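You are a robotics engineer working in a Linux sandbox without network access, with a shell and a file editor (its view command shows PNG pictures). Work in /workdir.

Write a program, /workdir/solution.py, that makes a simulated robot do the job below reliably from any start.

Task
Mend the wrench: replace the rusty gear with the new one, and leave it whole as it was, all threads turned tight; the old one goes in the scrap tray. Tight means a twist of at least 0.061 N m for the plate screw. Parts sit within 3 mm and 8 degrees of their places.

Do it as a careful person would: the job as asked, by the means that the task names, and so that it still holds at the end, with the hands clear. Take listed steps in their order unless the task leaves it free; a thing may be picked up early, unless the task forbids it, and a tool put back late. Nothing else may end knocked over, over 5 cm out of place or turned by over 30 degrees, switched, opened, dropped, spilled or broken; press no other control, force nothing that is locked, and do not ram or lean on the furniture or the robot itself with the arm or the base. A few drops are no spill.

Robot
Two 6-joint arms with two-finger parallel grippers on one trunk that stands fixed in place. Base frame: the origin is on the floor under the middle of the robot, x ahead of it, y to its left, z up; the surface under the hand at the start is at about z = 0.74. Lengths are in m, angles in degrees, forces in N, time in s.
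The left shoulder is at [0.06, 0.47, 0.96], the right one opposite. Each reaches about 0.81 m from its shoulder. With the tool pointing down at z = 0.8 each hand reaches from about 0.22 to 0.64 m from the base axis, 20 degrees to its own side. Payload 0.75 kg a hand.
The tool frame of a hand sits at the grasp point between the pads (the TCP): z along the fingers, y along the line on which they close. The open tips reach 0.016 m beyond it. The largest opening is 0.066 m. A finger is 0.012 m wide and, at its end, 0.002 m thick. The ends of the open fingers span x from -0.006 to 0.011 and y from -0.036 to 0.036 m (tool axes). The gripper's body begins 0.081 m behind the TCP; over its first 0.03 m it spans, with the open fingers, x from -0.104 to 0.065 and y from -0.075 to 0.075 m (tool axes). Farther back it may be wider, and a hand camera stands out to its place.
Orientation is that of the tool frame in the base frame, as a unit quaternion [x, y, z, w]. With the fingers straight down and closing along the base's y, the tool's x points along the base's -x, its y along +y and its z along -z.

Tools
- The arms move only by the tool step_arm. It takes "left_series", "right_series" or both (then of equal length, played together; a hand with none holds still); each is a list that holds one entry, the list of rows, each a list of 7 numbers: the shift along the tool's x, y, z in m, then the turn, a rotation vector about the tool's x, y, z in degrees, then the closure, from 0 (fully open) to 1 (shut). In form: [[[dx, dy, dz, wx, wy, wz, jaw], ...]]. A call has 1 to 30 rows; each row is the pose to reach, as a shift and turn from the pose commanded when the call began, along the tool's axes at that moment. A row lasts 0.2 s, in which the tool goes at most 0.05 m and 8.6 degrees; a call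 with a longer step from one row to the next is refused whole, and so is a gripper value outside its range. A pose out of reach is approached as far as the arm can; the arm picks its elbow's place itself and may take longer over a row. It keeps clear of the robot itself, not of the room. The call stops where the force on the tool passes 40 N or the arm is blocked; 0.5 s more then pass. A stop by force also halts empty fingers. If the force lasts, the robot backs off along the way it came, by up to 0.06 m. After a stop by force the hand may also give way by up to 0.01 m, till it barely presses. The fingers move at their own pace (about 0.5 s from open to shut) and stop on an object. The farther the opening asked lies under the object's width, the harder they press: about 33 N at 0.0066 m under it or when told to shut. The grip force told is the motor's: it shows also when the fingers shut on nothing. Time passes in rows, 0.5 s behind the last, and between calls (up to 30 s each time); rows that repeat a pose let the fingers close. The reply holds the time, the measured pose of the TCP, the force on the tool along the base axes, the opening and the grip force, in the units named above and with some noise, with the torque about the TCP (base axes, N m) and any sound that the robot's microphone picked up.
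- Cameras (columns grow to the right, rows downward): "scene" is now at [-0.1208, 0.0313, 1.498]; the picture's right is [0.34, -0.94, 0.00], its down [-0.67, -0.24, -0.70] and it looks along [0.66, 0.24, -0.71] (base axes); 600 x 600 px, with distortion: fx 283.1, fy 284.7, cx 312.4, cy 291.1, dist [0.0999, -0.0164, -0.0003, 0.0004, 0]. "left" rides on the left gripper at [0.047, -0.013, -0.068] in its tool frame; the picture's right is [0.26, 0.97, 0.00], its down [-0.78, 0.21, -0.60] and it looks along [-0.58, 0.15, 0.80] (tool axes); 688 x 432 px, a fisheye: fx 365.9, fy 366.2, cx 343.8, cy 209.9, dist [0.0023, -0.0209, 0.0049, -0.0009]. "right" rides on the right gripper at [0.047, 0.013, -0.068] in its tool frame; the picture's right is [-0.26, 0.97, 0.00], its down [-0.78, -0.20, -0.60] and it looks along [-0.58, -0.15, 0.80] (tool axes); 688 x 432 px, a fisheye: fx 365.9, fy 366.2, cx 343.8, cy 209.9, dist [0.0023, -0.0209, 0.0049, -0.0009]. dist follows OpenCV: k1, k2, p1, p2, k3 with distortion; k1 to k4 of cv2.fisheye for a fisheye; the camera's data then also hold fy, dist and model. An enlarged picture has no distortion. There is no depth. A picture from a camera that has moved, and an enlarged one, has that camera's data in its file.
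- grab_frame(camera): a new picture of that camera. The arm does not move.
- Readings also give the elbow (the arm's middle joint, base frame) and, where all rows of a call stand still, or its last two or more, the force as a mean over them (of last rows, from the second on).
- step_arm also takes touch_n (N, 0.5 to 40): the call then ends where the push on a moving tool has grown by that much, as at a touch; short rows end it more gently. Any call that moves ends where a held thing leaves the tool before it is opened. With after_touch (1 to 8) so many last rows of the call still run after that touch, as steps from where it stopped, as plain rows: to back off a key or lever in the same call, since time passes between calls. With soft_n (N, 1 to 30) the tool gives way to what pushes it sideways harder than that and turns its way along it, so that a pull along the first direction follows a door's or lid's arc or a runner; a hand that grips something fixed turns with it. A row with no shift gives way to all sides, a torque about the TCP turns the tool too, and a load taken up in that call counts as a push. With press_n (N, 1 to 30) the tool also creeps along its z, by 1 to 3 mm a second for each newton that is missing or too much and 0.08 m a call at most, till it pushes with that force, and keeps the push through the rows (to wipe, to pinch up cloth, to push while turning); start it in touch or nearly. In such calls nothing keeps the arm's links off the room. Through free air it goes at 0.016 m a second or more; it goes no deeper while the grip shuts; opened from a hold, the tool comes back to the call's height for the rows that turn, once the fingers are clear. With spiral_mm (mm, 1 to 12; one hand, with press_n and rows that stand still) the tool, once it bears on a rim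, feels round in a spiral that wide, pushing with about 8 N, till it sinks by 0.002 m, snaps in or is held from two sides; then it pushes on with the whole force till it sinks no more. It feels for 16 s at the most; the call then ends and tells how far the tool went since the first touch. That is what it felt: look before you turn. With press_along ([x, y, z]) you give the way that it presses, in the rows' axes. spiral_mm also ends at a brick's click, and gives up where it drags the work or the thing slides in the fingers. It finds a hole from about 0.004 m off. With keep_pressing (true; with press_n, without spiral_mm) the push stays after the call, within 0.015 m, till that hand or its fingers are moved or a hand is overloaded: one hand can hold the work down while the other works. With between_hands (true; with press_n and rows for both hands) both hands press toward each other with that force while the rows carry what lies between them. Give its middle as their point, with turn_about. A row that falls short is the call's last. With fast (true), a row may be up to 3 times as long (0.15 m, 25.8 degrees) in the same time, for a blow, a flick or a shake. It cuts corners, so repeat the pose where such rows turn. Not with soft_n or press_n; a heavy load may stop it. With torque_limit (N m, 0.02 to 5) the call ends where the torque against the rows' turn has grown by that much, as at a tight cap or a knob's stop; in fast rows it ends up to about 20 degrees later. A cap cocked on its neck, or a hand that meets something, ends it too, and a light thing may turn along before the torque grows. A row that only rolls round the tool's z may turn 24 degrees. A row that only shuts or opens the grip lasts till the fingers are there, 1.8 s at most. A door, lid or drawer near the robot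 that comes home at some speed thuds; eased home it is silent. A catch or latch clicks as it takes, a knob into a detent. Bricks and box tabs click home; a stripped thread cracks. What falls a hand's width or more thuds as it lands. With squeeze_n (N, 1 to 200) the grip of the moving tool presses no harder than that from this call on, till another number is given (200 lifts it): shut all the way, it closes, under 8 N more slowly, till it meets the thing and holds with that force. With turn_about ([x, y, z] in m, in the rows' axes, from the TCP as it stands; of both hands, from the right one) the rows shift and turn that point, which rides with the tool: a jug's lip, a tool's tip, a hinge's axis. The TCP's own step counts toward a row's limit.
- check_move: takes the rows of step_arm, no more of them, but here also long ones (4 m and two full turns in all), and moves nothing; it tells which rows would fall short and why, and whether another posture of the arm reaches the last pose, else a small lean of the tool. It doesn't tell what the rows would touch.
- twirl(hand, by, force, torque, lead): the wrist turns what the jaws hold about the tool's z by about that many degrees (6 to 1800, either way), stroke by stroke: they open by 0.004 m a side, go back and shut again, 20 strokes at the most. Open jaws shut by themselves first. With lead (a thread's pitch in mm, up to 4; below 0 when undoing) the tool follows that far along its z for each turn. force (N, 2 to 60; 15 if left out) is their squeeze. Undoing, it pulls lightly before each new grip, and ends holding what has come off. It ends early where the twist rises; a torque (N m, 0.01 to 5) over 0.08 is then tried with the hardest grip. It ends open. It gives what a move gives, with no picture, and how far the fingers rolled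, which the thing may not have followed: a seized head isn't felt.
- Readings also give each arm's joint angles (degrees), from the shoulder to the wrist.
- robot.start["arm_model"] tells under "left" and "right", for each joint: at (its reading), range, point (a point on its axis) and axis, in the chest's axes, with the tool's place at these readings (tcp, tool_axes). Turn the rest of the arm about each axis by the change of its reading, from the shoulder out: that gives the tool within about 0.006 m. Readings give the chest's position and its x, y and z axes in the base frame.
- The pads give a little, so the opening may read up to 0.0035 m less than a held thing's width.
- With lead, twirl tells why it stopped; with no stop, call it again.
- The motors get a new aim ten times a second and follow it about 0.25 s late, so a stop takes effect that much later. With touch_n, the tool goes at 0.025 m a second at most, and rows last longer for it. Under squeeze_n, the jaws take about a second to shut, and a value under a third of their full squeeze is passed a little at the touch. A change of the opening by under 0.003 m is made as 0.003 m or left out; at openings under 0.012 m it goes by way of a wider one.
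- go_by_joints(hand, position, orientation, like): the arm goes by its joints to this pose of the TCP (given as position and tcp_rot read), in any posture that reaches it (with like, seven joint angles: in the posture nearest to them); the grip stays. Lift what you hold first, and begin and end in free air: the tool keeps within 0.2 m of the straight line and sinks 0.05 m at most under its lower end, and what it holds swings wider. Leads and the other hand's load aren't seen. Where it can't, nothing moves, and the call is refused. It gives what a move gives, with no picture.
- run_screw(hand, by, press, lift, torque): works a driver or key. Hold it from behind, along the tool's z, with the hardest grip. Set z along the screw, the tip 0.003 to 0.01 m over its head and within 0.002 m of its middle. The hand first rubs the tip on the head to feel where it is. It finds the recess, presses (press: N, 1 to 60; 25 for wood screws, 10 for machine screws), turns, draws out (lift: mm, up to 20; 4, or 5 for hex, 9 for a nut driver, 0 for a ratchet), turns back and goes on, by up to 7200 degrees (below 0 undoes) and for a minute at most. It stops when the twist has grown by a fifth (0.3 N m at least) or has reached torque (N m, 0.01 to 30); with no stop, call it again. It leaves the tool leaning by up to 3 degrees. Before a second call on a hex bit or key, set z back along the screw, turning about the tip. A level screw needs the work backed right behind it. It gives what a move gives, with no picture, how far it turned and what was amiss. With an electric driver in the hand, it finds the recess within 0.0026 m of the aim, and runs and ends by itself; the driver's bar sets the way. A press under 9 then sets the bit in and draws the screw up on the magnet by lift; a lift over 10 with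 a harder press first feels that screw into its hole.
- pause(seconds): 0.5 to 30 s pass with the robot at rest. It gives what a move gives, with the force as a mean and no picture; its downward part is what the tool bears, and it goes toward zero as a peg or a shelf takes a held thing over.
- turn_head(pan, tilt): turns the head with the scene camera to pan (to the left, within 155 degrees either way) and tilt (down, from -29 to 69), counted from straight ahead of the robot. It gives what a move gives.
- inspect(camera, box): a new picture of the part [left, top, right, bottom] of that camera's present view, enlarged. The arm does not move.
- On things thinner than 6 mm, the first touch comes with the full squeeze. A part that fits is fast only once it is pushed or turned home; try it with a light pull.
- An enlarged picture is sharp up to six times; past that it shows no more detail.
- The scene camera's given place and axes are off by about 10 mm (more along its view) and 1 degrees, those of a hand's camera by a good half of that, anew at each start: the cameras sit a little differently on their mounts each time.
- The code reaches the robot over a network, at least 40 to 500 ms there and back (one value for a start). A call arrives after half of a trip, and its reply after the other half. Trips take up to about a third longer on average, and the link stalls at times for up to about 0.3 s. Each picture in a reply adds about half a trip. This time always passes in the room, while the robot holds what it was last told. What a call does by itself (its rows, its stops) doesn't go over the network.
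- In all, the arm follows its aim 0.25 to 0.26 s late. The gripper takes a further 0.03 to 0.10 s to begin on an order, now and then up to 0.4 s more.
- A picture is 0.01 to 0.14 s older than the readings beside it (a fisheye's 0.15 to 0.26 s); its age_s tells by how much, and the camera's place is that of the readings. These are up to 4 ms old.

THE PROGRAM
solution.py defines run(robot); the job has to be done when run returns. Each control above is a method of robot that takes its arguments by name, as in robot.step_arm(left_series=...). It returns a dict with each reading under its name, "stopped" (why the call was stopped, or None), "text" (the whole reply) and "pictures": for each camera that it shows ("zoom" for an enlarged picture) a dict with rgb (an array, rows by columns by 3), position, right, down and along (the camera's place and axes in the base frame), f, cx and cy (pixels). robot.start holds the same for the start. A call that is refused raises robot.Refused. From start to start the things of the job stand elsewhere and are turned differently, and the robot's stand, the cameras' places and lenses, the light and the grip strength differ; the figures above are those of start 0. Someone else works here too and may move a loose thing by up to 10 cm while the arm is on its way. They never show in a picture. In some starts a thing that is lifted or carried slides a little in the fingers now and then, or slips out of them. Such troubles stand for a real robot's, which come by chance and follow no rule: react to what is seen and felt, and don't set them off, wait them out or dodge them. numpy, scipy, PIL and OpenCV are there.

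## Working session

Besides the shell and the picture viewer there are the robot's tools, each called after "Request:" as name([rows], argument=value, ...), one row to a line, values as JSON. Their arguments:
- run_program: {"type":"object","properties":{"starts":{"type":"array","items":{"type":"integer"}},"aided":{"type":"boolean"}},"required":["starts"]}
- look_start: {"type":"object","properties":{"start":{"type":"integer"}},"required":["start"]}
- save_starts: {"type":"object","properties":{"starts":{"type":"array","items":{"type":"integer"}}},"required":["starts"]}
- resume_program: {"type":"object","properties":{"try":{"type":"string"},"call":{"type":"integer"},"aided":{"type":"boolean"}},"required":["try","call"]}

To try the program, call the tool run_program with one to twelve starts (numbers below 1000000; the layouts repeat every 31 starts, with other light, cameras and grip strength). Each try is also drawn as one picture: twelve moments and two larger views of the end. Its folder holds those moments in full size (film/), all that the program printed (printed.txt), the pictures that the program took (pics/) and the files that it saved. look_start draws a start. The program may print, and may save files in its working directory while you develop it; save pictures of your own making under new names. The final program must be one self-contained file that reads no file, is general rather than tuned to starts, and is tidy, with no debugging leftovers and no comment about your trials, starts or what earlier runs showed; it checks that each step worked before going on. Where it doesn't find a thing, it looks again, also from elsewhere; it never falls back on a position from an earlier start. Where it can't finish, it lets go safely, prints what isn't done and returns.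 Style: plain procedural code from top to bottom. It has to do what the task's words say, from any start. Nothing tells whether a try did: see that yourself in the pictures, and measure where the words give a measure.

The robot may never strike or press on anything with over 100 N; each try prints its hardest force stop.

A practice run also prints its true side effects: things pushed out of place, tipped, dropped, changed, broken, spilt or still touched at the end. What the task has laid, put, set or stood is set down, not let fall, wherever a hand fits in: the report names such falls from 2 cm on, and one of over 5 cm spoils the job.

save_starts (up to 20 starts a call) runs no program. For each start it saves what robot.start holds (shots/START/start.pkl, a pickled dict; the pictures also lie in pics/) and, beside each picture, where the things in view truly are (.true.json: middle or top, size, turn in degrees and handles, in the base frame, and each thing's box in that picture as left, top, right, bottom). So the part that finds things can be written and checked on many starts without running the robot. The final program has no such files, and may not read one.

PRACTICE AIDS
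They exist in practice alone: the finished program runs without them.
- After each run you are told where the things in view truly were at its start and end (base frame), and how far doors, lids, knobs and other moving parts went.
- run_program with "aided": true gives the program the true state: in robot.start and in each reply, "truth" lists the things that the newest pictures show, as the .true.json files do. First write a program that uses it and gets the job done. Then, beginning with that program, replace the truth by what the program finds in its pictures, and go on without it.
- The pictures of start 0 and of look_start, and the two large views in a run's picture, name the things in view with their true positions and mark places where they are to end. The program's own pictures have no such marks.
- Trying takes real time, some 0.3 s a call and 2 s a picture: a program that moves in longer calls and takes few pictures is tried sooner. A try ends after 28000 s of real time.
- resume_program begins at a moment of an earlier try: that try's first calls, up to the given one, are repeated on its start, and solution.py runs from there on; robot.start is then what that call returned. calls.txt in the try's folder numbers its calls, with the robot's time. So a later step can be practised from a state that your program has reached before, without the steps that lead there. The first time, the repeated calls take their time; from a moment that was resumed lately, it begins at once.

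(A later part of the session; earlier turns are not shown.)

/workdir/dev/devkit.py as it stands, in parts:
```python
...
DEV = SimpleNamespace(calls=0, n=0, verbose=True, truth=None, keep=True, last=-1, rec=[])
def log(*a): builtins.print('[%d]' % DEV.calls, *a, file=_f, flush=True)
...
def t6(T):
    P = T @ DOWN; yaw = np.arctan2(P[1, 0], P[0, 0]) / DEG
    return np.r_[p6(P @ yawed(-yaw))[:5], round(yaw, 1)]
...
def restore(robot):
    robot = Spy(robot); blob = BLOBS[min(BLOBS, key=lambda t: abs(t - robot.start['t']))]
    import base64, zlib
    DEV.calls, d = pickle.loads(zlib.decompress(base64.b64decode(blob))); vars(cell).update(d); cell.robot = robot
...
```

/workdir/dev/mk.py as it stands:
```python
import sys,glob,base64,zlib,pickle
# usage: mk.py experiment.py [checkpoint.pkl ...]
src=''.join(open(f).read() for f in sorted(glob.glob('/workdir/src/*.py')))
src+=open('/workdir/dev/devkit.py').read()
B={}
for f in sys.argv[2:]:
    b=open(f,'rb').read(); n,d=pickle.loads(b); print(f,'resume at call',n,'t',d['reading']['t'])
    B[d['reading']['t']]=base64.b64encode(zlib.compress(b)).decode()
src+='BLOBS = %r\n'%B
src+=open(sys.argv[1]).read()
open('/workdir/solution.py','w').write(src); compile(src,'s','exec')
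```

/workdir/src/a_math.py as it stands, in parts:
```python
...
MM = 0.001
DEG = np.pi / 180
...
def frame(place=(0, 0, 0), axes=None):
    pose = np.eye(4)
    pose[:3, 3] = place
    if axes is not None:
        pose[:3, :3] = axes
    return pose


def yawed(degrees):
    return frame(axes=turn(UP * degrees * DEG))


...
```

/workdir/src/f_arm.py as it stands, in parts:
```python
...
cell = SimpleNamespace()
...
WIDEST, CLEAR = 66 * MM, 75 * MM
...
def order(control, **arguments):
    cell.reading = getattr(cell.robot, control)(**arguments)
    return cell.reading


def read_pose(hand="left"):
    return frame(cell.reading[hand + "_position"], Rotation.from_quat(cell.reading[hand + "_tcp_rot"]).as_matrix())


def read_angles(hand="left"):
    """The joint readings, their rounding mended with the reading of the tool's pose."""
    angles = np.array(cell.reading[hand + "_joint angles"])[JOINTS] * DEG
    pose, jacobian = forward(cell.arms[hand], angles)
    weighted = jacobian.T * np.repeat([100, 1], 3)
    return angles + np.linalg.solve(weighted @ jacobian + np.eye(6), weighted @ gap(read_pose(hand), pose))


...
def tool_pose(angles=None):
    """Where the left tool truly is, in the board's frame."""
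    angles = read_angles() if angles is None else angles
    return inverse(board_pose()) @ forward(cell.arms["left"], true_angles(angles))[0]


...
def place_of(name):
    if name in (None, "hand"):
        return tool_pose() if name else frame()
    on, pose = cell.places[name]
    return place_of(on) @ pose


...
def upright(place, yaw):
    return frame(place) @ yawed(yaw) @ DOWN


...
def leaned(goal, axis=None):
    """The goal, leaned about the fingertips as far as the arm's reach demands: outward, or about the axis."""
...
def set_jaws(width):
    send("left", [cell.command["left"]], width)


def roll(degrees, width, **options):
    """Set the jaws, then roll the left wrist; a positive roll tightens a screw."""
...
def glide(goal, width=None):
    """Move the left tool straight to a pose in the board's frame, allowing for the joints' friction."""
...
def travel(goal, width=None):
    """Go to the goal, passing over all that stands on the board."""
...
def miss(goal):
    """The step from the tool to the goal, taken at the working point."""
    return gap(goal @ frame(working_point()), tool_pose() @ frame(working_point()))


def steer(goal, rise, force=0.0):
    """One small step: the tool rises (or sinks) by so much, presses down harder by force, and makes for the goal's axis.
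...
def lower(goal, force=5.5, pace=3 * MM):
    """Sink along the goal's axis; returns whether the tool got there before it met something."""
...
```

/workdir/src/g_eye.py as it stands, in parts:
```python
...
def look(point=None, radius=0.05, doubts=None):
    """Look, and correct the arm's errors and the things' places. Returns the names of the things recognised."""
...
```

```bash
cd /workdir && ls -la --time-style=full-iso runs/021_start*/film.png runs/021_start*/pic_0005.pkl runs/021_start*/log.txt | cut -c40-; cut -c1-215 runs/021_start6/log.txt | sed -n '/CHECKPOINT/,$p' | grep -v "truth \(gear\|ratchet\|red\|rusty\|scrap\|wrench\|blue\|yellow\)\|0.45[234], \|fit \| on " | sed 's/  */ /g; s/ t [0-9.]* / /; s/F \[[-0-9.]*, [-0-9.]*, /Fz /; s/\] T \[[-0-9.]*, [-0-9.]*, / Tz /; s/; the commanded pose.*//' | head -112
```

```text
1-01 00:00:00.000000000 +0000 runs/021_start0/film.png
1-03 08:28:32.091127862 +0000 runs/021_start0/log.txt
1-03 08:20:28.071149599 +0000 runs/021_start0/pic_0005.pkl
1-01 00:00:00.000000000 +0000 runs/021_start6/film.png
1-03 08:27:09.435131574 +0000 runs/021_start6/log.txt
1-03 08:20:28.158763274 +0000 runs/021_start6/pic_0005.pkl
[74] CHECKPOINT lever
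[75] glide miss [-1. -0.4 0.4] tool [ 0.58 -49.2 87.62 -1.29 -1.35 -90.2 ] lag [ 0.43 0.23 -0.75 -0.04 0.12 -0.23] Fz -0.7 Tz 0.12] w 0.0658 0.0
[78] glide miss [2.2 0.9 5.8] tool [ -2.44 -50.55 82.17 -1.39 -1.03 -0.2 ] lag [ 0.13 -1.52 -0.39 0.04 0.29 0.6 ] Fz -1.5 Tz -0.12] w 0.0658 0.1
[81] glide miss [ 0.9 -0.8 1.3] tool [ -3.16 -49.94 89.71 -1.11 -0.74 -0.2 ] lag [ 0.12 -1.77 -0.29 0.03 -0.04 0.53] Fz -4.0 Tz -0.13] w 0.0658 0.2
[82] glide miss [1.7 0.6 4.1] tool [ -1.95 -50.25 83.88 -1.14 -1.06 90.1 ] lag [-0.19 -1.54 0.38 0.03 -0.41 0.26] Fz -2.5 Tz -0.12] w 0.0658 0.1
[85] glide miss [-3.9 1.8 2.8] tool [ 14.31 -49.13 69.15 -2.9 -2.52 113.2 ] lag [-0.14 0.06 -0.65 -0.14 0.68 0.66] Fz 1.1 Tz -0.14] w 0.0161 0.0
[86] steer miss [ -0.6 -1.2 -10.9] tool [ 11.32 -46.39 60.56 -1.78 -1.45 113.3 ] lag [-0.07 -0.06 -0.21 -0.03 -0.42 0.15] Fz 1.09 Tz -0.08] w 0.0161 0.1
[87] steer miss [-0.8 -1.2 -5. ] tool [ 11.47 -46.45 54.68 -1.72 -1.36 113.3 ] lag [ 0.02 -0.11 -0.2 -0.05 -0.1 0.1 ] Fz 1.3 Tz -0.09] w 0.0161 0.1
[88] steer miss [-1.1 -1.1 -1.7] tool [ 11.84 -46.53 51.36 -1.58 -1.27 113.3 ] lag [ 0.12 -0.43 0.4 0.04 -0.53 0.04] Fz 1.37 Tz 0.01] w 0.0161 0.1
[89] steer miss [-1.5 -0.5 0.5] tool [ 12.15 -47.06 49.16 -1.77 -1.5 113.3 ] lag [ 0.19 -0.04 -0.13 0.13 0.42 -0.02] Fz 1.75 Tz -0.07] w 0.0161 0.0
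[90] roll tool [ 7.51 -49.33 48.13 -1.41 -0.97 153.5 ] lag [-0.25 -0.36 0.32 0.02 -0.34 -0.52] Fz 3.3 Tz 0.09] w 0.0161 0.1
[91] steer miss [ 0.6 -0.3 1.5] tool [ 9.27 -48.14 48.21 -1.27 -1.65 153.4 ] lag [-0.29 -1.25 -0.46 0.03 0.32 -0.4 ] Fz -2.37 Tz 0.01] w 0.0161 0.1
[92] steer miss [-1. 1.6 -1. ] tool [ 10.71 -49.82 50.67 -1.92 -2.27 153.4 ] lag [-0.35 -1.07 -1.14 0.06 0.88 -0.5 ] Fz -3.48 Tz 0.07] w 0.0161 0.0
[93] steer miss [-1.4 2. -1.1] tool [ 11.12 -50.25 50.8 -2.03 -2.4 153.4 ] lag [-0.41 -0.14 -1.17 0.07 0.69 -0.6 ] Fz -0.45 Tz 0.03] w 0.0161 0.1
[94] steer miss [-1.9 2. -1.1] tool [ 11.51 -50.26 50.78 -2.09 -2.47 153.4 ] lag [-0.45 -0.01 -1.24 0.1 0.82 -0.62] Fz 0.32 Tz 0.09] w 0.0161 0.0
[95] set_jaws tool [ 11.7 -49.67 50.57 -1.92 -2.25 153.5 ] lag [-0.38 -0.31 -0.68 0.06 0.29 -0.6 ] Fz 0.17 Tz 0.07] w 0.007 27.9
[95] UNDO LIMIT 0.03
[96] roll tool [ 12.16 -48.95 51.05 -1.94 -2.07 -167.3 ] lag [-0.25 -0.37 -0.46 -0.09 0.01 0.39] Fz 0.1 Tz -0.13] w 0.0063 27.8
[97] truth plate screw [0.476, 0.038, 0.78] -77.0 0 [0.772, 0.789]
[98] roll tool [ 12.94 -49.52 51.56 -2.05 -2.31 154.2 ] lag [-0.27 -0.39 -0.33 -0. 0.14 -0.67] Fz 0.2 Tz 0.11] w 0.0164 0.1
[99] steer miss [-1.9 1.5 -3.3] tool [ 11.69 -49.75 53.02 -2.07 -1.89 153.3 ] lag [-0.24 -0.11 0.01 0.01 0.22 -0.45] Fz 1.55 Tz 0.11] w 0.0164 0.0
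[100] steer miss [-0.3 -0.3 -0.5] tool [ 10.22 -48.07 50.16 -1.54 -1.44 153.3 ] lag [-0.22 -0.07 0.03 0.07 0.05 -0.4 ] Fz 1.49 Tz 0.05] w 0.0164 0.1
[101] roll tool [ 11.01 -48.23 50.93 -1.66 -1.38 112.6 ] lag [-0.13 -0.25 0.53 -0.07 -0.23 0.36] Fz 2.4 Tz -0.11] w 0.0063 28.2
[102] truth plate screw [0.476, 0.038, 0.781] -99.0 0 [0.773, 0.79]
[103] roll tool [ 10.98 -47.53 48.08 -1.6 -1.4 113.4 ] lag [-0.11 -0.26 -0.01 -0.01 0.27 0.3 ] Fz 3.2 Tz -0.13] w 0.0164 0.2
[104] steer miss [-2.3 2.1 -3.1] tool [ 12.94 -49.61 52.81 -2.06 -1.8 113.4 ] lag [-0.07 -1.71 0.99 -0.03 -0.09 -0.34] Fz -0.98 Tz 0.0] w 0.0164 0.0
[105] steer miss [ 1.1 -1.5 1.6] tool [ 9.67 -46.29 48.14 -1.26 -0.99 113.1 ] lag [-0.04 0.04 0.12 -0.05 0.36 -0.12] Fz 2.32 Tz -0.02] w 0.0164 0.0
[106] steer miss [ 1.1 -1.4 1.6] tool [ 9.67 -46.39 48.11 -1.27 -0.99 113.1 ] lag [-0.01 -1.68 0.18 -0.06 -0.3 -0.11] Fz -1.52 Tz -0.01] w 0.0164 0.1
[107] steer miss [ 1.1 -1.4 1.6] tool [ 9.67 -46.39 48.11 -1.27 -0.99 113.1 ] lag [ 0.02 -1.84 0.21 -0.08 -0.39 -0.08] Fz -2.61 Tz -0.01] w 0.0164 0.1
[108] set_jaws tool [ 9.98 -46.13 48.44 -1.23 -1.06 113.2 ] lag [ 0.04 -1.8 0.19 -0.01 -0.39 -0.16] Fz -0.91 Tz -0.01] w 0.007 28.5
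[108] LIMIT .04
[109] roll tool [ 8.52 -47.62 48.33 -1.43 -1.1 153.3 ] lag [-0.12 -1.56 -0.32 -0.12 0.05 -0.41] Fz -5.9 Tz 0.12] w 0.0066 27.8
[110] truth plate screw [0.477, 0.039, 0.781] -57.0 0 [0.772, 0.789]
[111] roll tool [ 9.85 -47.78 51.97 -1.46 -1.46 112.2 ] lag [-0.12 -1.37 0. 0.12 -0.2 0.51] Fz -2.4 Tz -0.11] w 0.0157 0.1
[112] steer miss [ 0.9 0.4 -0.8] tool [ 9.83 -48.14 50.47 -1.49 -1.46 112.9 ] lag [-0.17 -0.21 0.07 -0.1 -0.26 0.2 ] Fz 0.85 Tz -0.1] w 0.0157 0.0
[113] steer miss [1. 0. 0.1] tool [ 9.74 -47.75 49.55 -1.41 -1.38 113. ] lag [-0.18 -0.22 0.08 -0.18 -0.3 0.27] Fz 2.12 Tz -0.11] w 0.0157 0.1
[114] steer miss [1. 0. 0.1] tool [ 9.74 -47.75 49.55 -1.41 -1.38 113. ] lag [-0.21 -0.23 0.1 -0.19 -0.37 0.31] Fz 1.99 Tz -0.07] w 0.0157 0.0
[115] steer miss [1. 0. 0.1] tool [ 9.74 -47.75 49.55 -1.41 -1.38 113. ] lag [-0.24 -0.24 0.12 -0.22 -0.43 0.35] Fz 1.9 Tz -0.07] w 0.0157 0.2
[116] set_jaws tool [ 10.92 -47.55 49.51 -1.46 -1.62 113.2 ] lag [-0.19 -0.23 0.09 -0.08 -0.2 0.14] Fz 2.52 Tz -0.09] w 0.0073 28.1
[116] LIMIT .04
[117] step_arm STOP stopped in row 5 (left hand): the torque grew by the amount asked
[117] roll tool [ 12.27 -47.73 49.14 -1.63 -1.93 49. ] lag [-0.01 -0.1 0.19 0.02 -0.13 -0.03] Fz 1.8 Tz -0.13] w 0.007 28.1
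[118] truth plate screw [0.476, 0.039, 0.78] -93.0 0 [0.772, 0.789]
[119] roll tool [ 12.22 -47.78 48.34 -1.69 -1.89 113.3 ] lag [ 0.01 -0.12 0.08 -0.05 0.02 -0.11] Fz 0.6 Tz -0.14] w 0.0157 0.0
[120] steer miss [-1.6 -0.2 -2. ] tool [ 12.12 -47.47 51.72 -1.69 -1.9 113.7 ] lag [ 0.04 -1.28 0.02 0.16 -0.01 -0.52] Fz -3.73 Tz -0.08] w 0.0157 0.0
[121] steer miss [-0.8 0.2 -2.2] tool [ 11.44 -47.81 51.89 -1.87 -1.72 113.7 ] lag [ 0.08 0.06 -0.19 -0. 0.08 -0.69] Fz -0.76 Tz 0.02] w 0.0157 0.1
[122] steer miss [-0.8 0.2 -2.2] tool [ 11.44 -47.81 51.89 -1.87 -1.72 113.7 ] lag [ 0.11 0.28 -0.2 0.02 -0.02 -0.88] Fz 0.42 Tz 0.03] w 0.0157 0.0
[123] steer miss [-1.2 0.4 -2.2] tool [ 11.74 -48.01 51.9 -1.93 -1.8 113.7 ] lag [ 0.14 0.49 -0.21 0.05 0.1 -0.92] Fz 1.18 Tz -0.06] w 0.0157 0.1
[124] set_jaws tool [ 11.44 -48.29 51.81 -1.96 -1.82 113.7 ] lag [ 0.1 0.54 -0.32 0.04 0.2 -0.93] Fz 2.45 Tz -0.06] w 0.0063 27.7
[124] LIMIT 0.06
[125] step_arm STOP stopped in row 6 (left hand): the held thing left the tool
[125] roll tool [ 11.7 -48.48 53.07 -2.1 -1.85 23. ] lag [-0.01 -0.22 0.44 0.03 -0.33 -0.05] Fz 2.5 Tz -0.11] w 0.0 21.8
[126] truth plate screw [0.477, 0.038, 0.78] -95.0 0 [0.772, 0.789]
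[127] roll tool [ 11.72 -48.27 53.89 -1.98 -1.83 113.6 ] lag [-0.02 -0.25 0.68 0.1 -0.63 -0.33] Fz -0.1 Tz -0.05] w 0.0161 0.0
[128] steer miss [ 0.4 -0.6 -3.3] tool [ 10.36 -47.07 52.95 -1.4 -1.23 113.7 ] lag [ 0. -0.4 1.62 0.02 -1.41 -0.83] Fz 1.09 Tz -0.04] w 0.0161 0.1
[129] steer miss [ 2.4 -2.6 1.1] tool [ 8.54 -45.29 48.59 -0.87 -0.71 113.7 ] lag [ 0.02 -0.24 1.41 0.02 -1.25 -0.88] Fz 1.07 Tz 0.03] w 0.0161 0.1
[130] steer miss [ 0.7 -1.1 1.4] tool [ 10.06 -46.66 48.33 -1.29 -1.16 113.5 ] lag [ 0.04 -1.59 1.33 0.03 -0.95 -0.63] Fz -2.15 Tz 0.09] w 0.0161 0.0
[131] steer miss [ 0.1 -0.3 1.1] tool [ 10.61 -47.41 48.58 -1.46 -1.36 113.5 ] lag [ 0.04 -1.72 1.36 0.06 -0.84 -0.65] Fz -3.51 Tz 0.0] w 0.0161 0.0
[132] set_jaws tool [ 10.94 -47.1 48.51 -1.74 -1.64 113.5 ] lag [ 0.08 -1.12 0.15 0.06 0.17 -0.61] Fz -1.02 Tz 0.02] w 0.0066 27.8
[132] LIMIT 0.08
[133] roll tool [ 14.84 -49.3 53.4 -2.51 -2.36 -5.9 ] lag [ 0.21 -1.1 1.02 0.02 0.33 -1.08] Fz -7.9 Tz 0.12] w 0.0063 27.8
[134] truth plate screw [0.451, 0.039, 0.781] -90.0 3 [0.772, 0.79]
[134] truth plate screw [0.475, 0.039, 0.782] -96.0 3 [0.774, 0.791]
[135] roll tool [ 12.06 -45.86 54.65 -1.66 -1.4 112.7 ] lag [ 0.29 -1.03 1.17 -0.07 -1.16 -0.25] Fz -1.4 Tz -0.1] w 0.0164 0.0
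[136] steer miss [ 1.2 -1.5 -0.1] tool [ 9.63 -46.09 49.81 -1.74 -1.03 113.2 ] lag [ 0.32 0.28 0.13 -0.04 -0.62 -0.37] Fz 0.55 Tz -0.05] w 0.0164 0.1
[137] steer miss [-1.4 1.2 -2.2] tool [ 12.06 -48.67 51.92 -2.26 -1.5 113.3 ] lag [ 0.41 -0.05 1.21 -0.21 -1.36 -0.38] Fz 1.0 Tz -0.07] w 0.0164 0.0
[138] steer miss [0.5 0.4 1.6] tool [ 10.21 -47.97 48.06 -1.88 -1.53 113. ] lag [ 0.31 0.31 0.16 0.04 -0.04 -0.35] Fz 2.33 Tz -0.06] w 0.0164 0.2
[139] steer miss [-2.1 1.8 -7.2] tool [ 12.53 -49.28 56.86 -2.14 -2.25 113. ] lag [ 0.28 -1.15 0.82 0.11 -1.05 -0.31] Fz -3.31 Tz -0.09] w 0.0164 0.0
[140] set_jaws tool [ 12.65 -49.39 56.97 -2.17 -2.3 113. ] lag [ 0.27 -1.14 0.83 0.12 -1.02 -0.31] Fz -3.39 Tz -0.09] w 0.0 20.4
[140] LIMIT 0.1
[141] roll tool [ 12.74 -50.77 57.25 -2.36 -2.55 -5.9 ] lag [ 0.17 -1.1 0.79 0.17 -0.71 -1.39] Fz -3.1 Tz 0.12] w 0.0 20.1
[142] truth plate screw [0.476, 0.039, 0.78] -96.0 0 [0.772, 0.789]
[143] roll tool [ 12.3 -51.19 57.6 -2.43 -2.44 112. ] lag [ 0.16 -1.12 0.9 0.05 -0.82 -0.39] Fz -2.2 Tz -0.09] w 0.0161 0.0
[144] steer miss [-0.2 0.3 -1.6] tool [ 10.78 -48.04 51.27 -1.4 -1.95 113.1 ] lag [ 0.08 -0.09 0.87 0.17 -0.71 -0.35] Fz 1.49 Tz -0.06] w 0.0161 0.1
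[145] steer miss [-0.7 0.8 -1.6] tool [ 11.21 -48.49 51.28 -1.55 -2.06 113.1 ] lag [ 0.03 0.07 0.85 0.18 -0.56 -0.33] Fz 1.85 Tz -0.09] w 0.0161 0.0
[146] steer miss [ 0.4 0.8 -0.5] tool [ 10.21 -48.49 50.2 -1.6 -1.71 113.3 ] lag [-0. 0.14 0.82 -0.06 -0.61 -0.52] Fz 1.44 Tz -0.1] w 0.0161 0.0
[147] steer miss [0.7 0.3 1.4] tool [ 9.94 -48.02 48.3 -1.52 -1.7 113.3 ] lag [-0.05 0.15 0.42 -0.01 -0.26 -0.55] Fz 1.72 Tz -0.06] w 0.0161 0.1
[148] set_jaws tool [ 10.74 -47.72 48.13 -1.54 -1.81 113.3 ] lag [ 0. 0.13 0.42 0.05 -0.14 -0.53] Fz 2.79 Tz 0.01] w 0.0066 27.7
[148] LIMIT 0.13
[149] roll tool [ 14.62 -49.04 49.37 -2.08 -2.48 -5.6 ] lag [ 0.15 -0.12 1.13 0.14 0.24 -1.38] Fz 0.2 Tz 0.17] w 0.0066 27.8
[150] truth plate screw [0.476, 0.039, 0.78] -97.0 0 [0.772, 0.789]
[151] roll tool [ 11.86 -44.25 49.18 -1.06 -1.41 112.3 ] lag [ 0.3 -0.02 0.95 0.09 -1.14 -0.24] Fz 1.3 Tz -0.08] w 0.0157 0.0
[152] steer miss [ 1.2 -0.5 1.5] tool [ 9.63 -47.12 48.23 -1.68 -1.05 113.3 ] lag [ 0.27 -0. 0.73 -0. -0.87 -0.48] Fz 1.89 Tz -0.1] w 0.0157 0.1
[153] steer miss [-1.1 0.8 -2.7] tool [ 11.73 -48.38 52.38 -1.81 -1.64 113.3 ] lag [ 0.26 -1.65 1.55 0.12 -1.33 -0.56] Fz -3.19 Tz -0.11] w 0.0157 0.1
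[154] steer miss [ 0.4 -0.3 1.4] tool [ 10.29 -47.41 48.27 -1.6 -1.45 113.4 ] lag [ 0.25 0.06 0.65 0.07 -0.27 -0.65] Fz 1.42 Tz -0.1] w 0.0157 0.1
[155] steer miss [-0.2 0.3 -1.5] tool [ 10.86 -47.97 51.18 -1.65 -1.52 113.5 ] lag [ 0.26 -1.68 1.3 0.02 -1.3 -0.63] Fz -3.24 Tz 0.1] w 0.0157 0.0
[156] set_jaws tool [ 10.94 -48.3 51.2 -1.75 -1.88 113.3 ] lag [ 0.18 -1.31 0.55 0.22 -0.6 -0.6 ] Fz -1.16 Tz -0.12] w 0.0063 28.3
[156] LIMIT 0.17
[157] step_arm STOP stopped in row 5 (left hand): the held thing left the tool
[157] roll tool [ 10.41 -49.77 56.24 -1.89 -1.94 50. ] lag [ 0.01 0.1 -0.2 -0.03 0.16 0.01] Fz 0.3 Tz -0.08] w 0.0 21.7
[158] truth plate screw [0.476, 0.039, 0.78] -102.0 0 [0.772, 0.789]
[159] roll tool [ 10.22 -49.79 54.81 -1.95 -1.86 112.5 ] lag [ 0.03 0.06 -0.4 -0.13 0.4 0.55] Fz -0.6 Tz -0.09] w 0.0161 0.1
[160] steer miss [-2.3 3.4 -3.6] tool [ 12.72 -50.92 53.29 -2.16 -2.52 112.9 ] lag [-0.05 0.24 -0.1 0.03 0.17 0.11] Fz 1.5 Tz -0.07] w 0.0161 0.1
[161] steer miss [-0.4 1.2 0.2] tool [ 10.92 -48.9 49.45 -1.63 -2.06 113. ] lag [-0.12 0.45 -0.58 0.06 0.48 -0.01] Fz 1.46 Tz -0.09] w 0.0161 0.1
[162] steer miss [-1.4 2.5 1.5] tool [ 11.85 -50.06 48.16 -2.02 -2.35 113.1 ] lag [-0.18 0.44 -0.84 0. 1.04 -0.05] Fz 3.32 Tz -0.12] w 0.0161 0.2
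[163] steer miss [-2.9 4. -5.1] tool [ 13.21 -51.41 54.73 -2.43 -2.75 113.2 ] lag [-0.25 -1.2 -0.52 0.01 0.77 -0.2 ] Fz -3.29 Tz -0.08] w 0.0161 0.1
[164] set_jaws tool [ 13.13 -51.33 54.73 -2.41 -2.73 113.2 ] lag [-0.25 -1.19 -0.54 0.01 0.76 -0.2 ] Fz -3.66 Tz 0.06] w 0.0 22.1
[164] row 2 steps farther than a row can; nothing moved
[165] truth plate screw [0.476, 0.039, 0.78] -102.0 0 [0.772, 0.789]
[166] roll tool [ 13.95 -51.62 57.71 -2.78 -3.01 -46.8 ] lag [-0.19 -0.66 -1.05 -0.05 1.18 -0.39] Fz -3.3 Tz 0.09] w 0.0161 0.1
[167] steer miss [-4.1 3.6 -9.3] tool [ 15.81 -53.31 58.94 -3.22 -3.47 -46.8 ] lag [-0.2 0.45 -0.74 0.13 0.64 -0.21] Fz 0.59 Tz 0.07] w 0.0161 0.1
[168] steer miss [-2.4 2.4 -1.8] tool [ 14.3 -52.19 51.49 -2.77 -2.92 -46.8 ] lag [-0.22 0.6 -0.75 0.11 0.91 -0.23] Fz 1.49 Tz 0.05] w 0.0161 0.0
[169] steer miss [-2.2 3.6 -1.8] tool [ 14.07 -53.28 51.46 -3.08 -2.87 -46.9 ] lag [-0.25 0.76 -0.76 -0.13 1.08 -0.13] Fz 1.67 Tz 0.1] w 0.0161 0.2
[170] steer miss [-1.5 1.8 0.9] tool [ 13.52 -51.68 48.73 -2.65 -2.46 -46.9 ] lag [-0.2 0.52 -0.49 -0.19 0.6 -0.03] Fz 2.27 Tz -0.09] w 0.0161 0.1
[171] twirl tool [ 12.19 -53.08 56.47 -2.91 -2.02 -72.2 ] lag [ 0. 0. -0.01 -0.01 0. -0.01] Fz -0.18 Tz 0.01] w 0.0 21.9
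[172] truth plate screw [0.476, 0.039, 0.78] -102.0 0 [0.772, 0.789]
[173] twirl STOP the jaws are shut, and hold nothing ['fingers rolled: 0.0', 'strokes: 0', 'stopped: the jaws are shut, and hold nothing']
[173] twirl tool [ 12.19 -53.08 56.47 -2.91 -2.02 -72.2 ] lag [ 0. 0. -0.01 -0.01 0. -0.01] Fz -0.11 Tz 0.01] w 0.0 21.6
[174] truth plate screw [0.476, 0.039, 0.78] -102.0 0 [0.772, 0.789]
[175] twirl STOP the jaws are shut, and hold nothing ['fingers rolled: 0.0', 'strokes: 0', 'stopped: the jaws are shut, and hold nothing']
[175] twirl tool [ 12.19 -53.08 56.47 -2.91 -2.02 -72.2 ] lag [ 0. 0. -0.01 -0.01 0. -0.01] Fz -0.26 Tz 0.04] w 0.0 21.9
[176] truth plate screw [0.476, 0.039, 0.78] -102.0 0 [0.772, 0.789]
```

```bash
cd /workdir && for r in 011 012 013 015 017; do echo == $r; grep -c . runs/${r}_start3/log.txt; done; cat dev/x6.py; grep -il "slow" runs/*/log.txt runs/*/printed.txt
```

```text
== 011
33
== 012
112
== 013
157
== 015
85
== 017
234
def run(robot):
    restore(Spy(robot), BLOB)
    glide(upright([.0,.09,.06],0)); state()
    arm=cell.arms['left']; q0=read_angles(); c0=angles_for(arm,cell.command['left'],q0); D=[]
    for j,st,n in ((0,.1,10),(1,.2,12),(2,.2,10),(3,.1,10),(4,.1,10)):
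        for k in list(range(1,n+1))+list(range(n-1,-n//2-1,-1))+list(range(-n//2+1,1)):
            c=c0.copy(); c[j]+=k*st*DEG; P=forward(arm,c)[0]
            send('left',[P@yawed(2),P],hold=1)
            D.append((j,k*st,(c-q0)/DEG,(read_angles()-q0)/DEG,cell.reading['left_contact_force'],cell.reading['left_wrist_torque']))
            log(j,'%.1f'%(k*st),*D[-1][2:])
```

```bash
cd /workdir && cat > dev/x12.py <<'E'
def yaws(fresh=True):
    T=cell.robot.grab_frame(camera='left')['truth'] if fresh else DEV.truth
    T=T.get('things',T) if isinstance(T,dict) else T
    return [t['yaw'] for t in T if t['name']=='plate screw']
def slow(deg,step,width,**o):
    cell.jaw['left']=1-width/WIDEST
    turns=np.linspace(0,deg,int(round(abs(deg)/step))+1)[1:]
    st=order('step_arm',left_series=[[[0,0,0,0,0,float(t),cell.jaw['left']] for t in turns]],**o)['stopped']
    cell.command['left']=read_pose() if st else cell.command['left']@yawed(deg)
    return st
def brief(tag,fresh=False): log(tag,'q6 %.1f'%(read_angles()[5]/DEG),'Tz',cell.reading['left_wrist_torque'][2],t6(tool_pose())[:3],cell.reading['left_width'],yaws(fresh))
def run(robot):
    restore(robot); name='near screw'
    travel(upright([0,-.05,.088],0),.066); look(np.array([0,-.045,.035]),.035)
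    s=place_of(name)[:3,3]
    at=lambda z: leaned(upright([s[0],s[1],z*MM],60)@frame([-.0015,0,0]))
    glide(at(72),width=.016); lower(at(50),pace=2*MM)
    for i in range(4):
        if np.hypot(*miss(at(50))[:2])>.6*MM: steer(at(50),0)
    brief('start',True); log(cell.reading['text'])
    for d in (2,-2):
        for i in range(5): slow(d,1,.016); brief('open %d'%d)
    set_jaws(0)
    for i in range(16): slow(-2,1,0); brief('undo',i%4==3)
    for i in range(28): slow(2,1,0); brief('tighten',i%4==3)
    for lim in (.02,.04,.05,.06,.07,.08,.09,.1,.12):
        for k in range(4):
            y=yaws()[0]
            if y>-62: break
            slow(-(-58-y),8,0)
        set_jaws(.016); roll(t6(tool_pose())[5]-80,.016); set_jaws(0); brief('before',True)
        st=slow(60,2,0,torque_limit=lim); brief('LIMIT %s %s'%(lim,bool(st)),True)
E
python3 dev/mk.py dev/x12.py runs/021_start0/cp_lever.pkl runs/021_start6/cp_lever.pkl; sed -n '66,69p' runs/021_start0/calls.txt | cut -c1-150
```

```text
runs/021_start0/cp_lever.pkl resume at call 67 t 86.5
runs/021_start6/cp_lever.pkl resume at call 74 t 105.4
66 87.0 s inspect
67 87.4 s grab_frame
68 91.3 s step_arm
69 91.5 s grab_frame
```

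Request:
resume_program(try="021_start0", call=67, aided=true)

```text
start 0: the program ran to its end; ended at 344 s after 179 calls; force stops 0; side effects: mend plate is still touched; mend screw is still touched; picture: runs/022_start0/film.png
truly, at the start (base frame, m): gear middle [0.333, 0.223, 0.779], turned 147.0 degrees; ratchet cover plate middle [0.415, 0.07, 0.786], turned -90.0 degrees; plate screw middle [0.403, 0.038, 0.78], turned -90.0 degrees; plate screw middle [0.427, 0.038, 0.78], turned -90.0 degrees; red reversing lever middle [0.415, 0.05, 0.791], turned -90.0 degrees; rusty gear middle [0.415, 0.088, 0.785], turned -90.0 degrees; scrap tray top [0.49, 0.303, 0.756], turned -90.0 degrees; wrench body middle [0.415, -0.031, 0.766], turned -90.0 degrees; yellow t-handle hex key middle [0.47, -0.277, 0.811], turned -90.0 degrees; blue work board middle [0.45, 0.018, 0.767], turned -90.0 degrees; scrap tray middle [0.49, 0.303, 0.766], turned -90.0 degrees
truly, at the end (base frame, m): ratchet pawl middle [0.415, 0.06, 0.776], turned -90.0 degrees; gear middle [0.333, 0.223, 0.779], turned 147.0 degrees; ratchet cover plate middle [0.414, 0.071, 0.786], turned -90.0 degrees; plate screw middle [0.402, 0.039, 0.78], turned -96.0 degrees; plate screw middle [0.426, 0.039, 0.78], turned -90.0 degrees; red reversing lever middle [0.325, 0.088, 0.758], turned -179.0 degrees; rusty gear middle [0.414, 0.089, 0.785], turned -90.0 degrees; scrap tray top [0.49, 0.303, 0.756], turned -90.0 degrees; wrench body middle [0.414, -0.03, 0.766], turned -90.0 degrees; blue work board middle [0.45, 0.018, 0.767], turned -90.0 degrees; scrap tray middle [0.49, 0.303, 0.766], turned -90.0 degrees; yellow t-handle hex key middle [0.47, -0.277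, 0.811], turned -90.0 degrees; wrench leaflet middle [0.773, 0.076, 0.873], turned -82.0 degrees
```

```bash
cd /workdir; cut -c1-200 runs/022_start0/log.txt | grep -v "fit \| on \|^\[[0-9]*\] \(roll\|set_jaws\)" | sed 's/  */ /g; s/; the commanded pose.*//'
```

```text
[68] glide miss [-0.1 0.4 -0.2] t 91.1 tool [ -0.04 -50.45 88.23 0.03 -0.48 0.1 ] lag [ 0.2 0.49 -0.85 0.1 0.3 0.12] F [-9.8, 12.2, 0.1] T [-0.13, -0.02, -0.07] w 0.0658 0.1
[71] glide miss [-1.3 2.1 0.9] t 94.8 tool [-10.43 -49.94 71.07 -0.43 -0.28 60.1 ] lag [ 0.34 -1.77 1.03 0.36 -0.32 0.33] F [10.8, -11.5, -2.3] T [0.11, 0.01, -0.12] w 0.0163 0.0
[72] steer miss [ 0.1 0.6 -14.8] t 96.1 tool [-11.74 -48.67 64.79 0.08 0.15 60.1 ] lag [ 0.32 -0.09 1.07 0.29 -0.27 0. ] F [1.54, -0.93, 2.98] T [0.02, 0.04, -0.08] w 0.0163 0.0
[73] steer miss [ 2.5 -2.7 -4.9] t 97.5 tool [-13.89 -45.55 54.94 1.03 0.87 60.1 ] lag [ 0.33 -0.3 0.96 0.27 -0.88 -0. ] F [-3.39, 5.46, 1.95] T [0.04, 0.01, -0.06] w 0.0163 0.1
[74] steer miss [ 0.6 0.3 -4.1] t 98.8 tool [-12.19 -48.32 54.07 0.24 0.4 60.2 ] lag [ 0.33 -0.15 1.09 0.14 -0.75 -0.06] F [-0.07, 1.03, 2.75] T [0.15, 0.02, -0.07] w 0.0163 0.1
[75] steer miss [ 0.7 -0.2 -2.1] t 100.1 tool [-12.29 -47.93 52.11 0.3 0.38 60.2 ] lag [ 0.33 -0.12 1.04 0.14 -0.63 -0.1 ] F [-0.9, 1.41, 2.24] T [-0.11, 0.0, 0.12] w 0.0163 0.1
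[76] steer miss [ 1.3 -1. 0.9] t 101.4 tool [-12.81 -47.2 49.11 0.54 0.6 60.2 ] lag [ 0.34 -0.29 1.16 0.08 -1.01 -0.13] F [-1.31, 1.77, 1.83] T [0.03, 0.13, 0.14] w 0.0163 0.0
[77] steer miss [ 0.9 -0.6 2. ] t 102.7 tool [-12.44 -47.5 47.97 0.42 0.4 60.1 ] lag [ 0.32 -0.38 1.1 0.15 -0.8 -0.2 ] F [5.65, -6.72, 4.14] T [0.09, 0.11, 0.11] w 0.016 0.0
[78] steer miss [ 0.8 -0.5 2.1] t 104.0 tool [-12.42 -47.55 47.9 0.33 0.35 60.1 ] lag [ 0.32 -0.36 1.06 0.09 -0.93 -0.21] F [6.8, -7.95, 4.38] T [0.06, 0.14, 0.07] w 0.0159 0.0
[79] steer miss [ 0.8 -0.5 2.1] t 105.3 tool [-12.42 -47.55 47.9 0.33 0.35 60.1 ] lag [ 0.32 -0.4 1.13 0.07 -1.12 -0.25] F [-1.77, 2.85, 4.9] T [-0.08, -0.05, 0.09] w 0.0159 0.0
[80] steer miss [ 0.8 -0.5 2.1] t 106.6 tool [-12.42 -47.55 47.9 0.33 0.35 60.1 ] lag [ 0.32 -0.44 1.2 0.04 -1.21 -0.28] F [-2.36, 3.1, 4.94] T [-0.06, -0.03, 0.11] w 0.0159 0.0
[81] start q6 111.8 Tz 0.11 [-12.42 -47.55 47.9 ] 0.0159 [-90.0, -90.0]
[81] t: 106.6
left_position: [0.4018, 0.0414, 0.8015]
left_tcp_rot: [-0.52, 0.854, -0.006, -0.026]
left_contact_force: [-2.5, 3.8, 4.8]
left_mean force: [-2.36, 3.1, 4.94]
left_wrist_torque: [-0.06, -0.03, 0.11]
left_width: 0.0159
left_finger_force: 0.0
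left_joint angles: [50.3, 49.7, 0.0, 61.3, 3.3, 68.8, 111.8]
left_elbow: [0.2312, 0.264, 1.109]
right_position: [0.2681, -0.4176, 0.9993]
right_tcp_rot: [-0.001, 1.0, 0.008, 0.002]
right_contact_force: [4.3, 2.2, 2.5]
right_mean force: [3.79, 1.67, 1.68]
right_wrist_torque: [-0.08, 0.08, -0.05]
right_width: 0.066
right_finger_force: 0.0
right_joint angles: [13.3, -26.7, 0.0, 127.4, 0.9, 78.9, 13.0]
right_elbow: [-0.019, -0.4891, 1.255]
left joints allow a turn about the tool's z of: [280.0, -60.0]
chest position: [-0.0001, 0.0001, 0.96]
chest axes: [[1.0, 0.0, 0.0001], [0.0, 1.0, 0.0], [-0.0001, 0.0, 1.0]]
head pan, tilt: [0.0, 52.0]
[82] open 2 q6 110.1 Tz 0.13 [-11.79 -47.92 47.95] 0.016 [-90.0, -90.0]
[83] open 2 q6 108.2 Tz 0.1 [-11.42 -47.91 47.95] 0.016 [-90.0, -90.0]
[84] open 2 q6 106.0 Tz 0.13 [-11.04 -47.78 47.88] 0.0164 [-90.0, -90.0]
[85] open 2 q6 104.0 Tz 0.09 [-10.93 -47.79 47.88] 0.0164 [-90.0, -90.0]
[86] open 2 q6 102.1 Tz 0.12 [-10.68 -48.58 47.68] 0.0163 [-90.0, -90.0]
[87] open -2 q6 102.9 Tz -0.18 [-10.47 -48.5 47.66] 0.0164 [-90.0, -90.0]
[88] open -2 q6 105.2 Tz -0.12 [-10.34 -48.3 47.68] 0.0166 [-90.0, -90.0]
[89] open -2 q6 107.3 Tz -0.14 [-10.13 -47.91 47.77] 0.0165 [-90.0, -90.0]
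[90] open -2 q6 109.0 Tz -0.16 [-10.14 -47.92 47.77] 0.0164 [-90.0, -90.0]
[91] open -2 q6 111.2 Tz -0.17 [-10.16 -47.9 47.75] 0.0163 [-90.0, -90.0]
[93] undo q6 113.1 Tz -0.17 [-11.08 -47.82 47.94] 0.0068 [-88.0, -90.0]
[94] undo q6 115.1 Tz -0.18 [-11.08 -47.83 47.93] 0.0068 [-87.0, -90.0]
[95] undo q6 117.1 Tz -0.23 [-11.16 -47.73 47.93] 0.0068 [-85.0, -90.0]
[97] undo q6 119.0 Tz -0.2 [-11.26 -47.76 47.93] 0.0068 [-83.0, -90.0]
[98] undo q6 121.3 Tz -0.16 [-11.24 -47.77 47.93] 0.0068 [-81.0, -90.0]
[99] undo q6 123.2 Tz -0.14 [-11.37 -47.78 47.83] 0.0068 [-79.0, -90.0]
[100] undo q6 125.1 Tz -0.15 [-11.72 -47.6 47.83] 0.0068 [-77.0, -90.0]
[102] undo q6 127.3 Tz -0.15 [-11.6 -47.61 47.84] 0.0068 [-75.0, -90.0]
[103] undo q6 129.0 Tz -0.15 [-11.7 -47.58 47.83] 0.0068 [-73.0, -90.0]
[104] undo q6 131.5 Tz -0.13 [-11.79 -47.62 47.83] 0.0068 [-71.0, -90.0]
[105] undo q6 133.4 Tz -0.16 [-11.9 -47.6 47.82] 0.0068 [-69.0, -90.0]
[107] undo q6 135.3 Tz -0.12 [-11.88 -47.61 47.82] 0.0068 [-67.0, -90.0]
[108] undo q6 137.1 Tz -0.16 [-11.99 -47.6 47.82] 0.0068 [-65.0, -90.0]
[109] undo q6 139.4 Tz -0.16 [-11.99 -47.71 47.82] 0.0068 [-63.0, -90.0]
[110] undo q6 141.4 Tz -0.1 [-12.1 -47.68 47.71] 0.0068 [-61.0, -90.0]
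[112] undo q6 143.1 Tz -0.16 [-12.19 -47.56 47.85] 0.0068 [-59.0, -90.0]
[113] tighten q6 142.0 Tz 0.07 [-12.18 -47.66 47.82] 0.0068 [-60.0, -90.0]
[114] tighten q6 140.0 Tz 0.11 [-12.22 -47.5 47.85] 0.0068 [-62.0, -90.0]
[115] tighten q6 137.8 Tz 0.09 [-12.2 -47.51 47.83] 0.0068 [-64.0, -90.0]
[117] tighten q6 136.1 Tz 0.1 [-12.01 -47.61 47.85] 0.0068 [-66.0, -90.0]
[118] tighten q6 134.1 Tz 0.1 [-12.03 -47.59 47.84] 0.0068 [-68.0, -90.0]
[119] tighten q6 132.0 Tz 0.11 [-11.94 -47.59 47.82] 0.0068 [-70.0, -90.0]
[120] tighten q6 130.1 Tz 0.09 [-11.91 -47.61 47.83] 0.0068 [-72.0, -90.0]
[122] tighten q6 127.9 Tz 0.14 [-11.83 -47.6 47.85] 0.0068 [-74.0, -90.0]
[123] tighten q6 126.2 Tz 0.13 [-11.63 -47.7 47.86] 0.0068 [-76.0, -90.0]
[124] tighten q6 124.0 Tz 0.1 [-11.65 -47.69 47.85] 0.0068 [-78.0, -90.0]
[125] tighten q6 121.9 Tz 0.09 [-11.63 -47.7 47.86] 0.0068 [-80.0, -90.0]
[127] tighten q6 120.0 Tz 0.11 [-11.52 -47.7 47.94] 0.0068 [-82.0, -90.0]
[128] tighten q6 118.0 Tz 0.14 [-11.44 -47.81 47.94] 0.0068 [-84.0, -90.0]
[129] tighten q6 116.0 Tz 0.18 [-11.43 -47.84 47.94] 0.0068 [-86.0, -90.0]
[130] tighten q6 113.9 Tz 0.14 [-11.35 -47.81 47.94] 0.0068 [-87.0, -90.0]
[132] tighten q6 111.9 Tz 0.15 [-11.24 -47.81 47.94] 0.0068 [-89.0, -90.0]
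[133] tighten q6 110.0 Tz 0.16 [-11.05 -47.8 47.83] 0.0068 [-90.0, -90.0]
[134] tighten q6 107.9 Tz 0.17 [-11.06 -47.78 47.82] 0.0068 [-91.0, -90.0]
[135] tighten q6 106.0 Tz 0.14 [-11.05 -47.89 47.83] 0.0068 [-92.0, -90.0]
[137] tighten q6 104.0 Tz 0.13 [-10.92 -47.94 47.84] 0.0068 [-93.0, -90.0]
[138] tighten q6 102.2 Tz 0.19 [-10.94 -48.02 47.84] 0.0068 [-93.0, -90.0]
[139] tighten q6 100.2 Tz 0.21 [-10.97 -48.09 47.84] 0.0068 [-94.0, -90.0]
[140] tighten q6 98.3 Tz 0.22 [-10.96 -48.13 47.8 ] 0.0068 [-94.0, -90.0]
[142] tighten q6 96.4 Tz 0.16 [-10.79 -48.28 47.82] 0.007 [-95.0, -90.0]
[143] tighten q6 94.2 Tz 0.23 [-10.95 -48.24 47.82] 0.007 [-95.0, -90.0]
[144] tighten q6 92.2 Tz 0.24 [-10.96 -48.22 47.91] 0.0072 [-95.0, -90.0]
[145] tighten q6 90.1 Tz 0.24 [-10.79 -48.26 47.94] 0.0072 [-96.0, -90.0]
[147] tighten q6 88.2 Tz 0.25 [-10.8 -48.28 47.92] 0.0072 [-96.0, -90.0]
[156] before q6 132.4 Tz 0.08 [-12.09 -48.12 47.84] 0.007 [-58.0, -90.0]
[158] LIMIT 0.02 False q6 72.7 Tz 0.16 [-11.16 -49.1 47.93] 0.0072 [-97.0, -90.0]
[167] before q6 132.4 Tz -0.06 [-12.35 -50.01 47.81] 0.007 [-58.0, -90.0]
[168] step_arm STOP stopped in row 18 (left hand): the torque grew by the amount asked
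[169] LIMIT 0.04 True q6 97.7 Tz -0.07 [-12.78 -49.7 47.93] 0.007 [-92.0, -90.0]
[178] before q6 132.6 Tz 0.17 [-12.57 -49.83 48.21] 0.007 [-58.0, -90.0]
[180] LIMIT 0.05 False q6 72.4 Tz 0.17 [-12.28 -49.49 48.4 ] 0.0072 [-96.0, -90.0]
[189] before q6 132.2 Tz 0.07 [-12.21 -49.5 47.81] 0.007 [-59.0, -90.0]
[191] LIMIT 0.06 False q6 72.4 Tz 0.18 [-12.32 -49.49 47.93] 0.0072 [-96.0, -90.0]
[200] before q6 132.6 Tz 0.11 [-12.53 -48.92 48.03] 0.007 [-58.0, -90.0]
[202] LIMIT 0.07 False q6 72.9 Tz 0.17 [-12.17 -49.54 48.03] 0.0072 [-96.0, -90.0]
[211] before q6 132.3 Tz 0.05 [-12.51 -48.52 47.82] 0.007 [-59.0, -90.0]
[213] LIMIT 0.08 False q6 72.5 Tz 0.11 [-11.94 -49.35 47.87] 0.0072 [-96.0, -90.0]
[222] before q6 132.4 Tz -0.02 [-12.6 -50.83 47.95] 0.007 [-58.0, -90.0]
[224] LIMIT 0.09 False q6 72.6 Tz 0.14 [-13.28 -49.92 48. ] 0.0072 [-96.0, -90.0]
[233] before q6 132.1 Tz 0.09 [-12.69 -50. 47.97] 0.007 [-58.0, -90.0]
[235] LIMIT 0.1 False q6 72.2 Tz 0.17 [-13.45 -49.8 48. ] 0.0072 [-96.0, -90.0]
[244] before q6 132.3 Tz 0.08 [-12.67 -50.12 48.12] 0.0068 [-60.0, -90.0]
[246] LIMIT 0.12 False q6 72.5 Tz 0.12 [-13.21 -49.85 47.9 ] 0.0072 [-96.0, -90.0]
```

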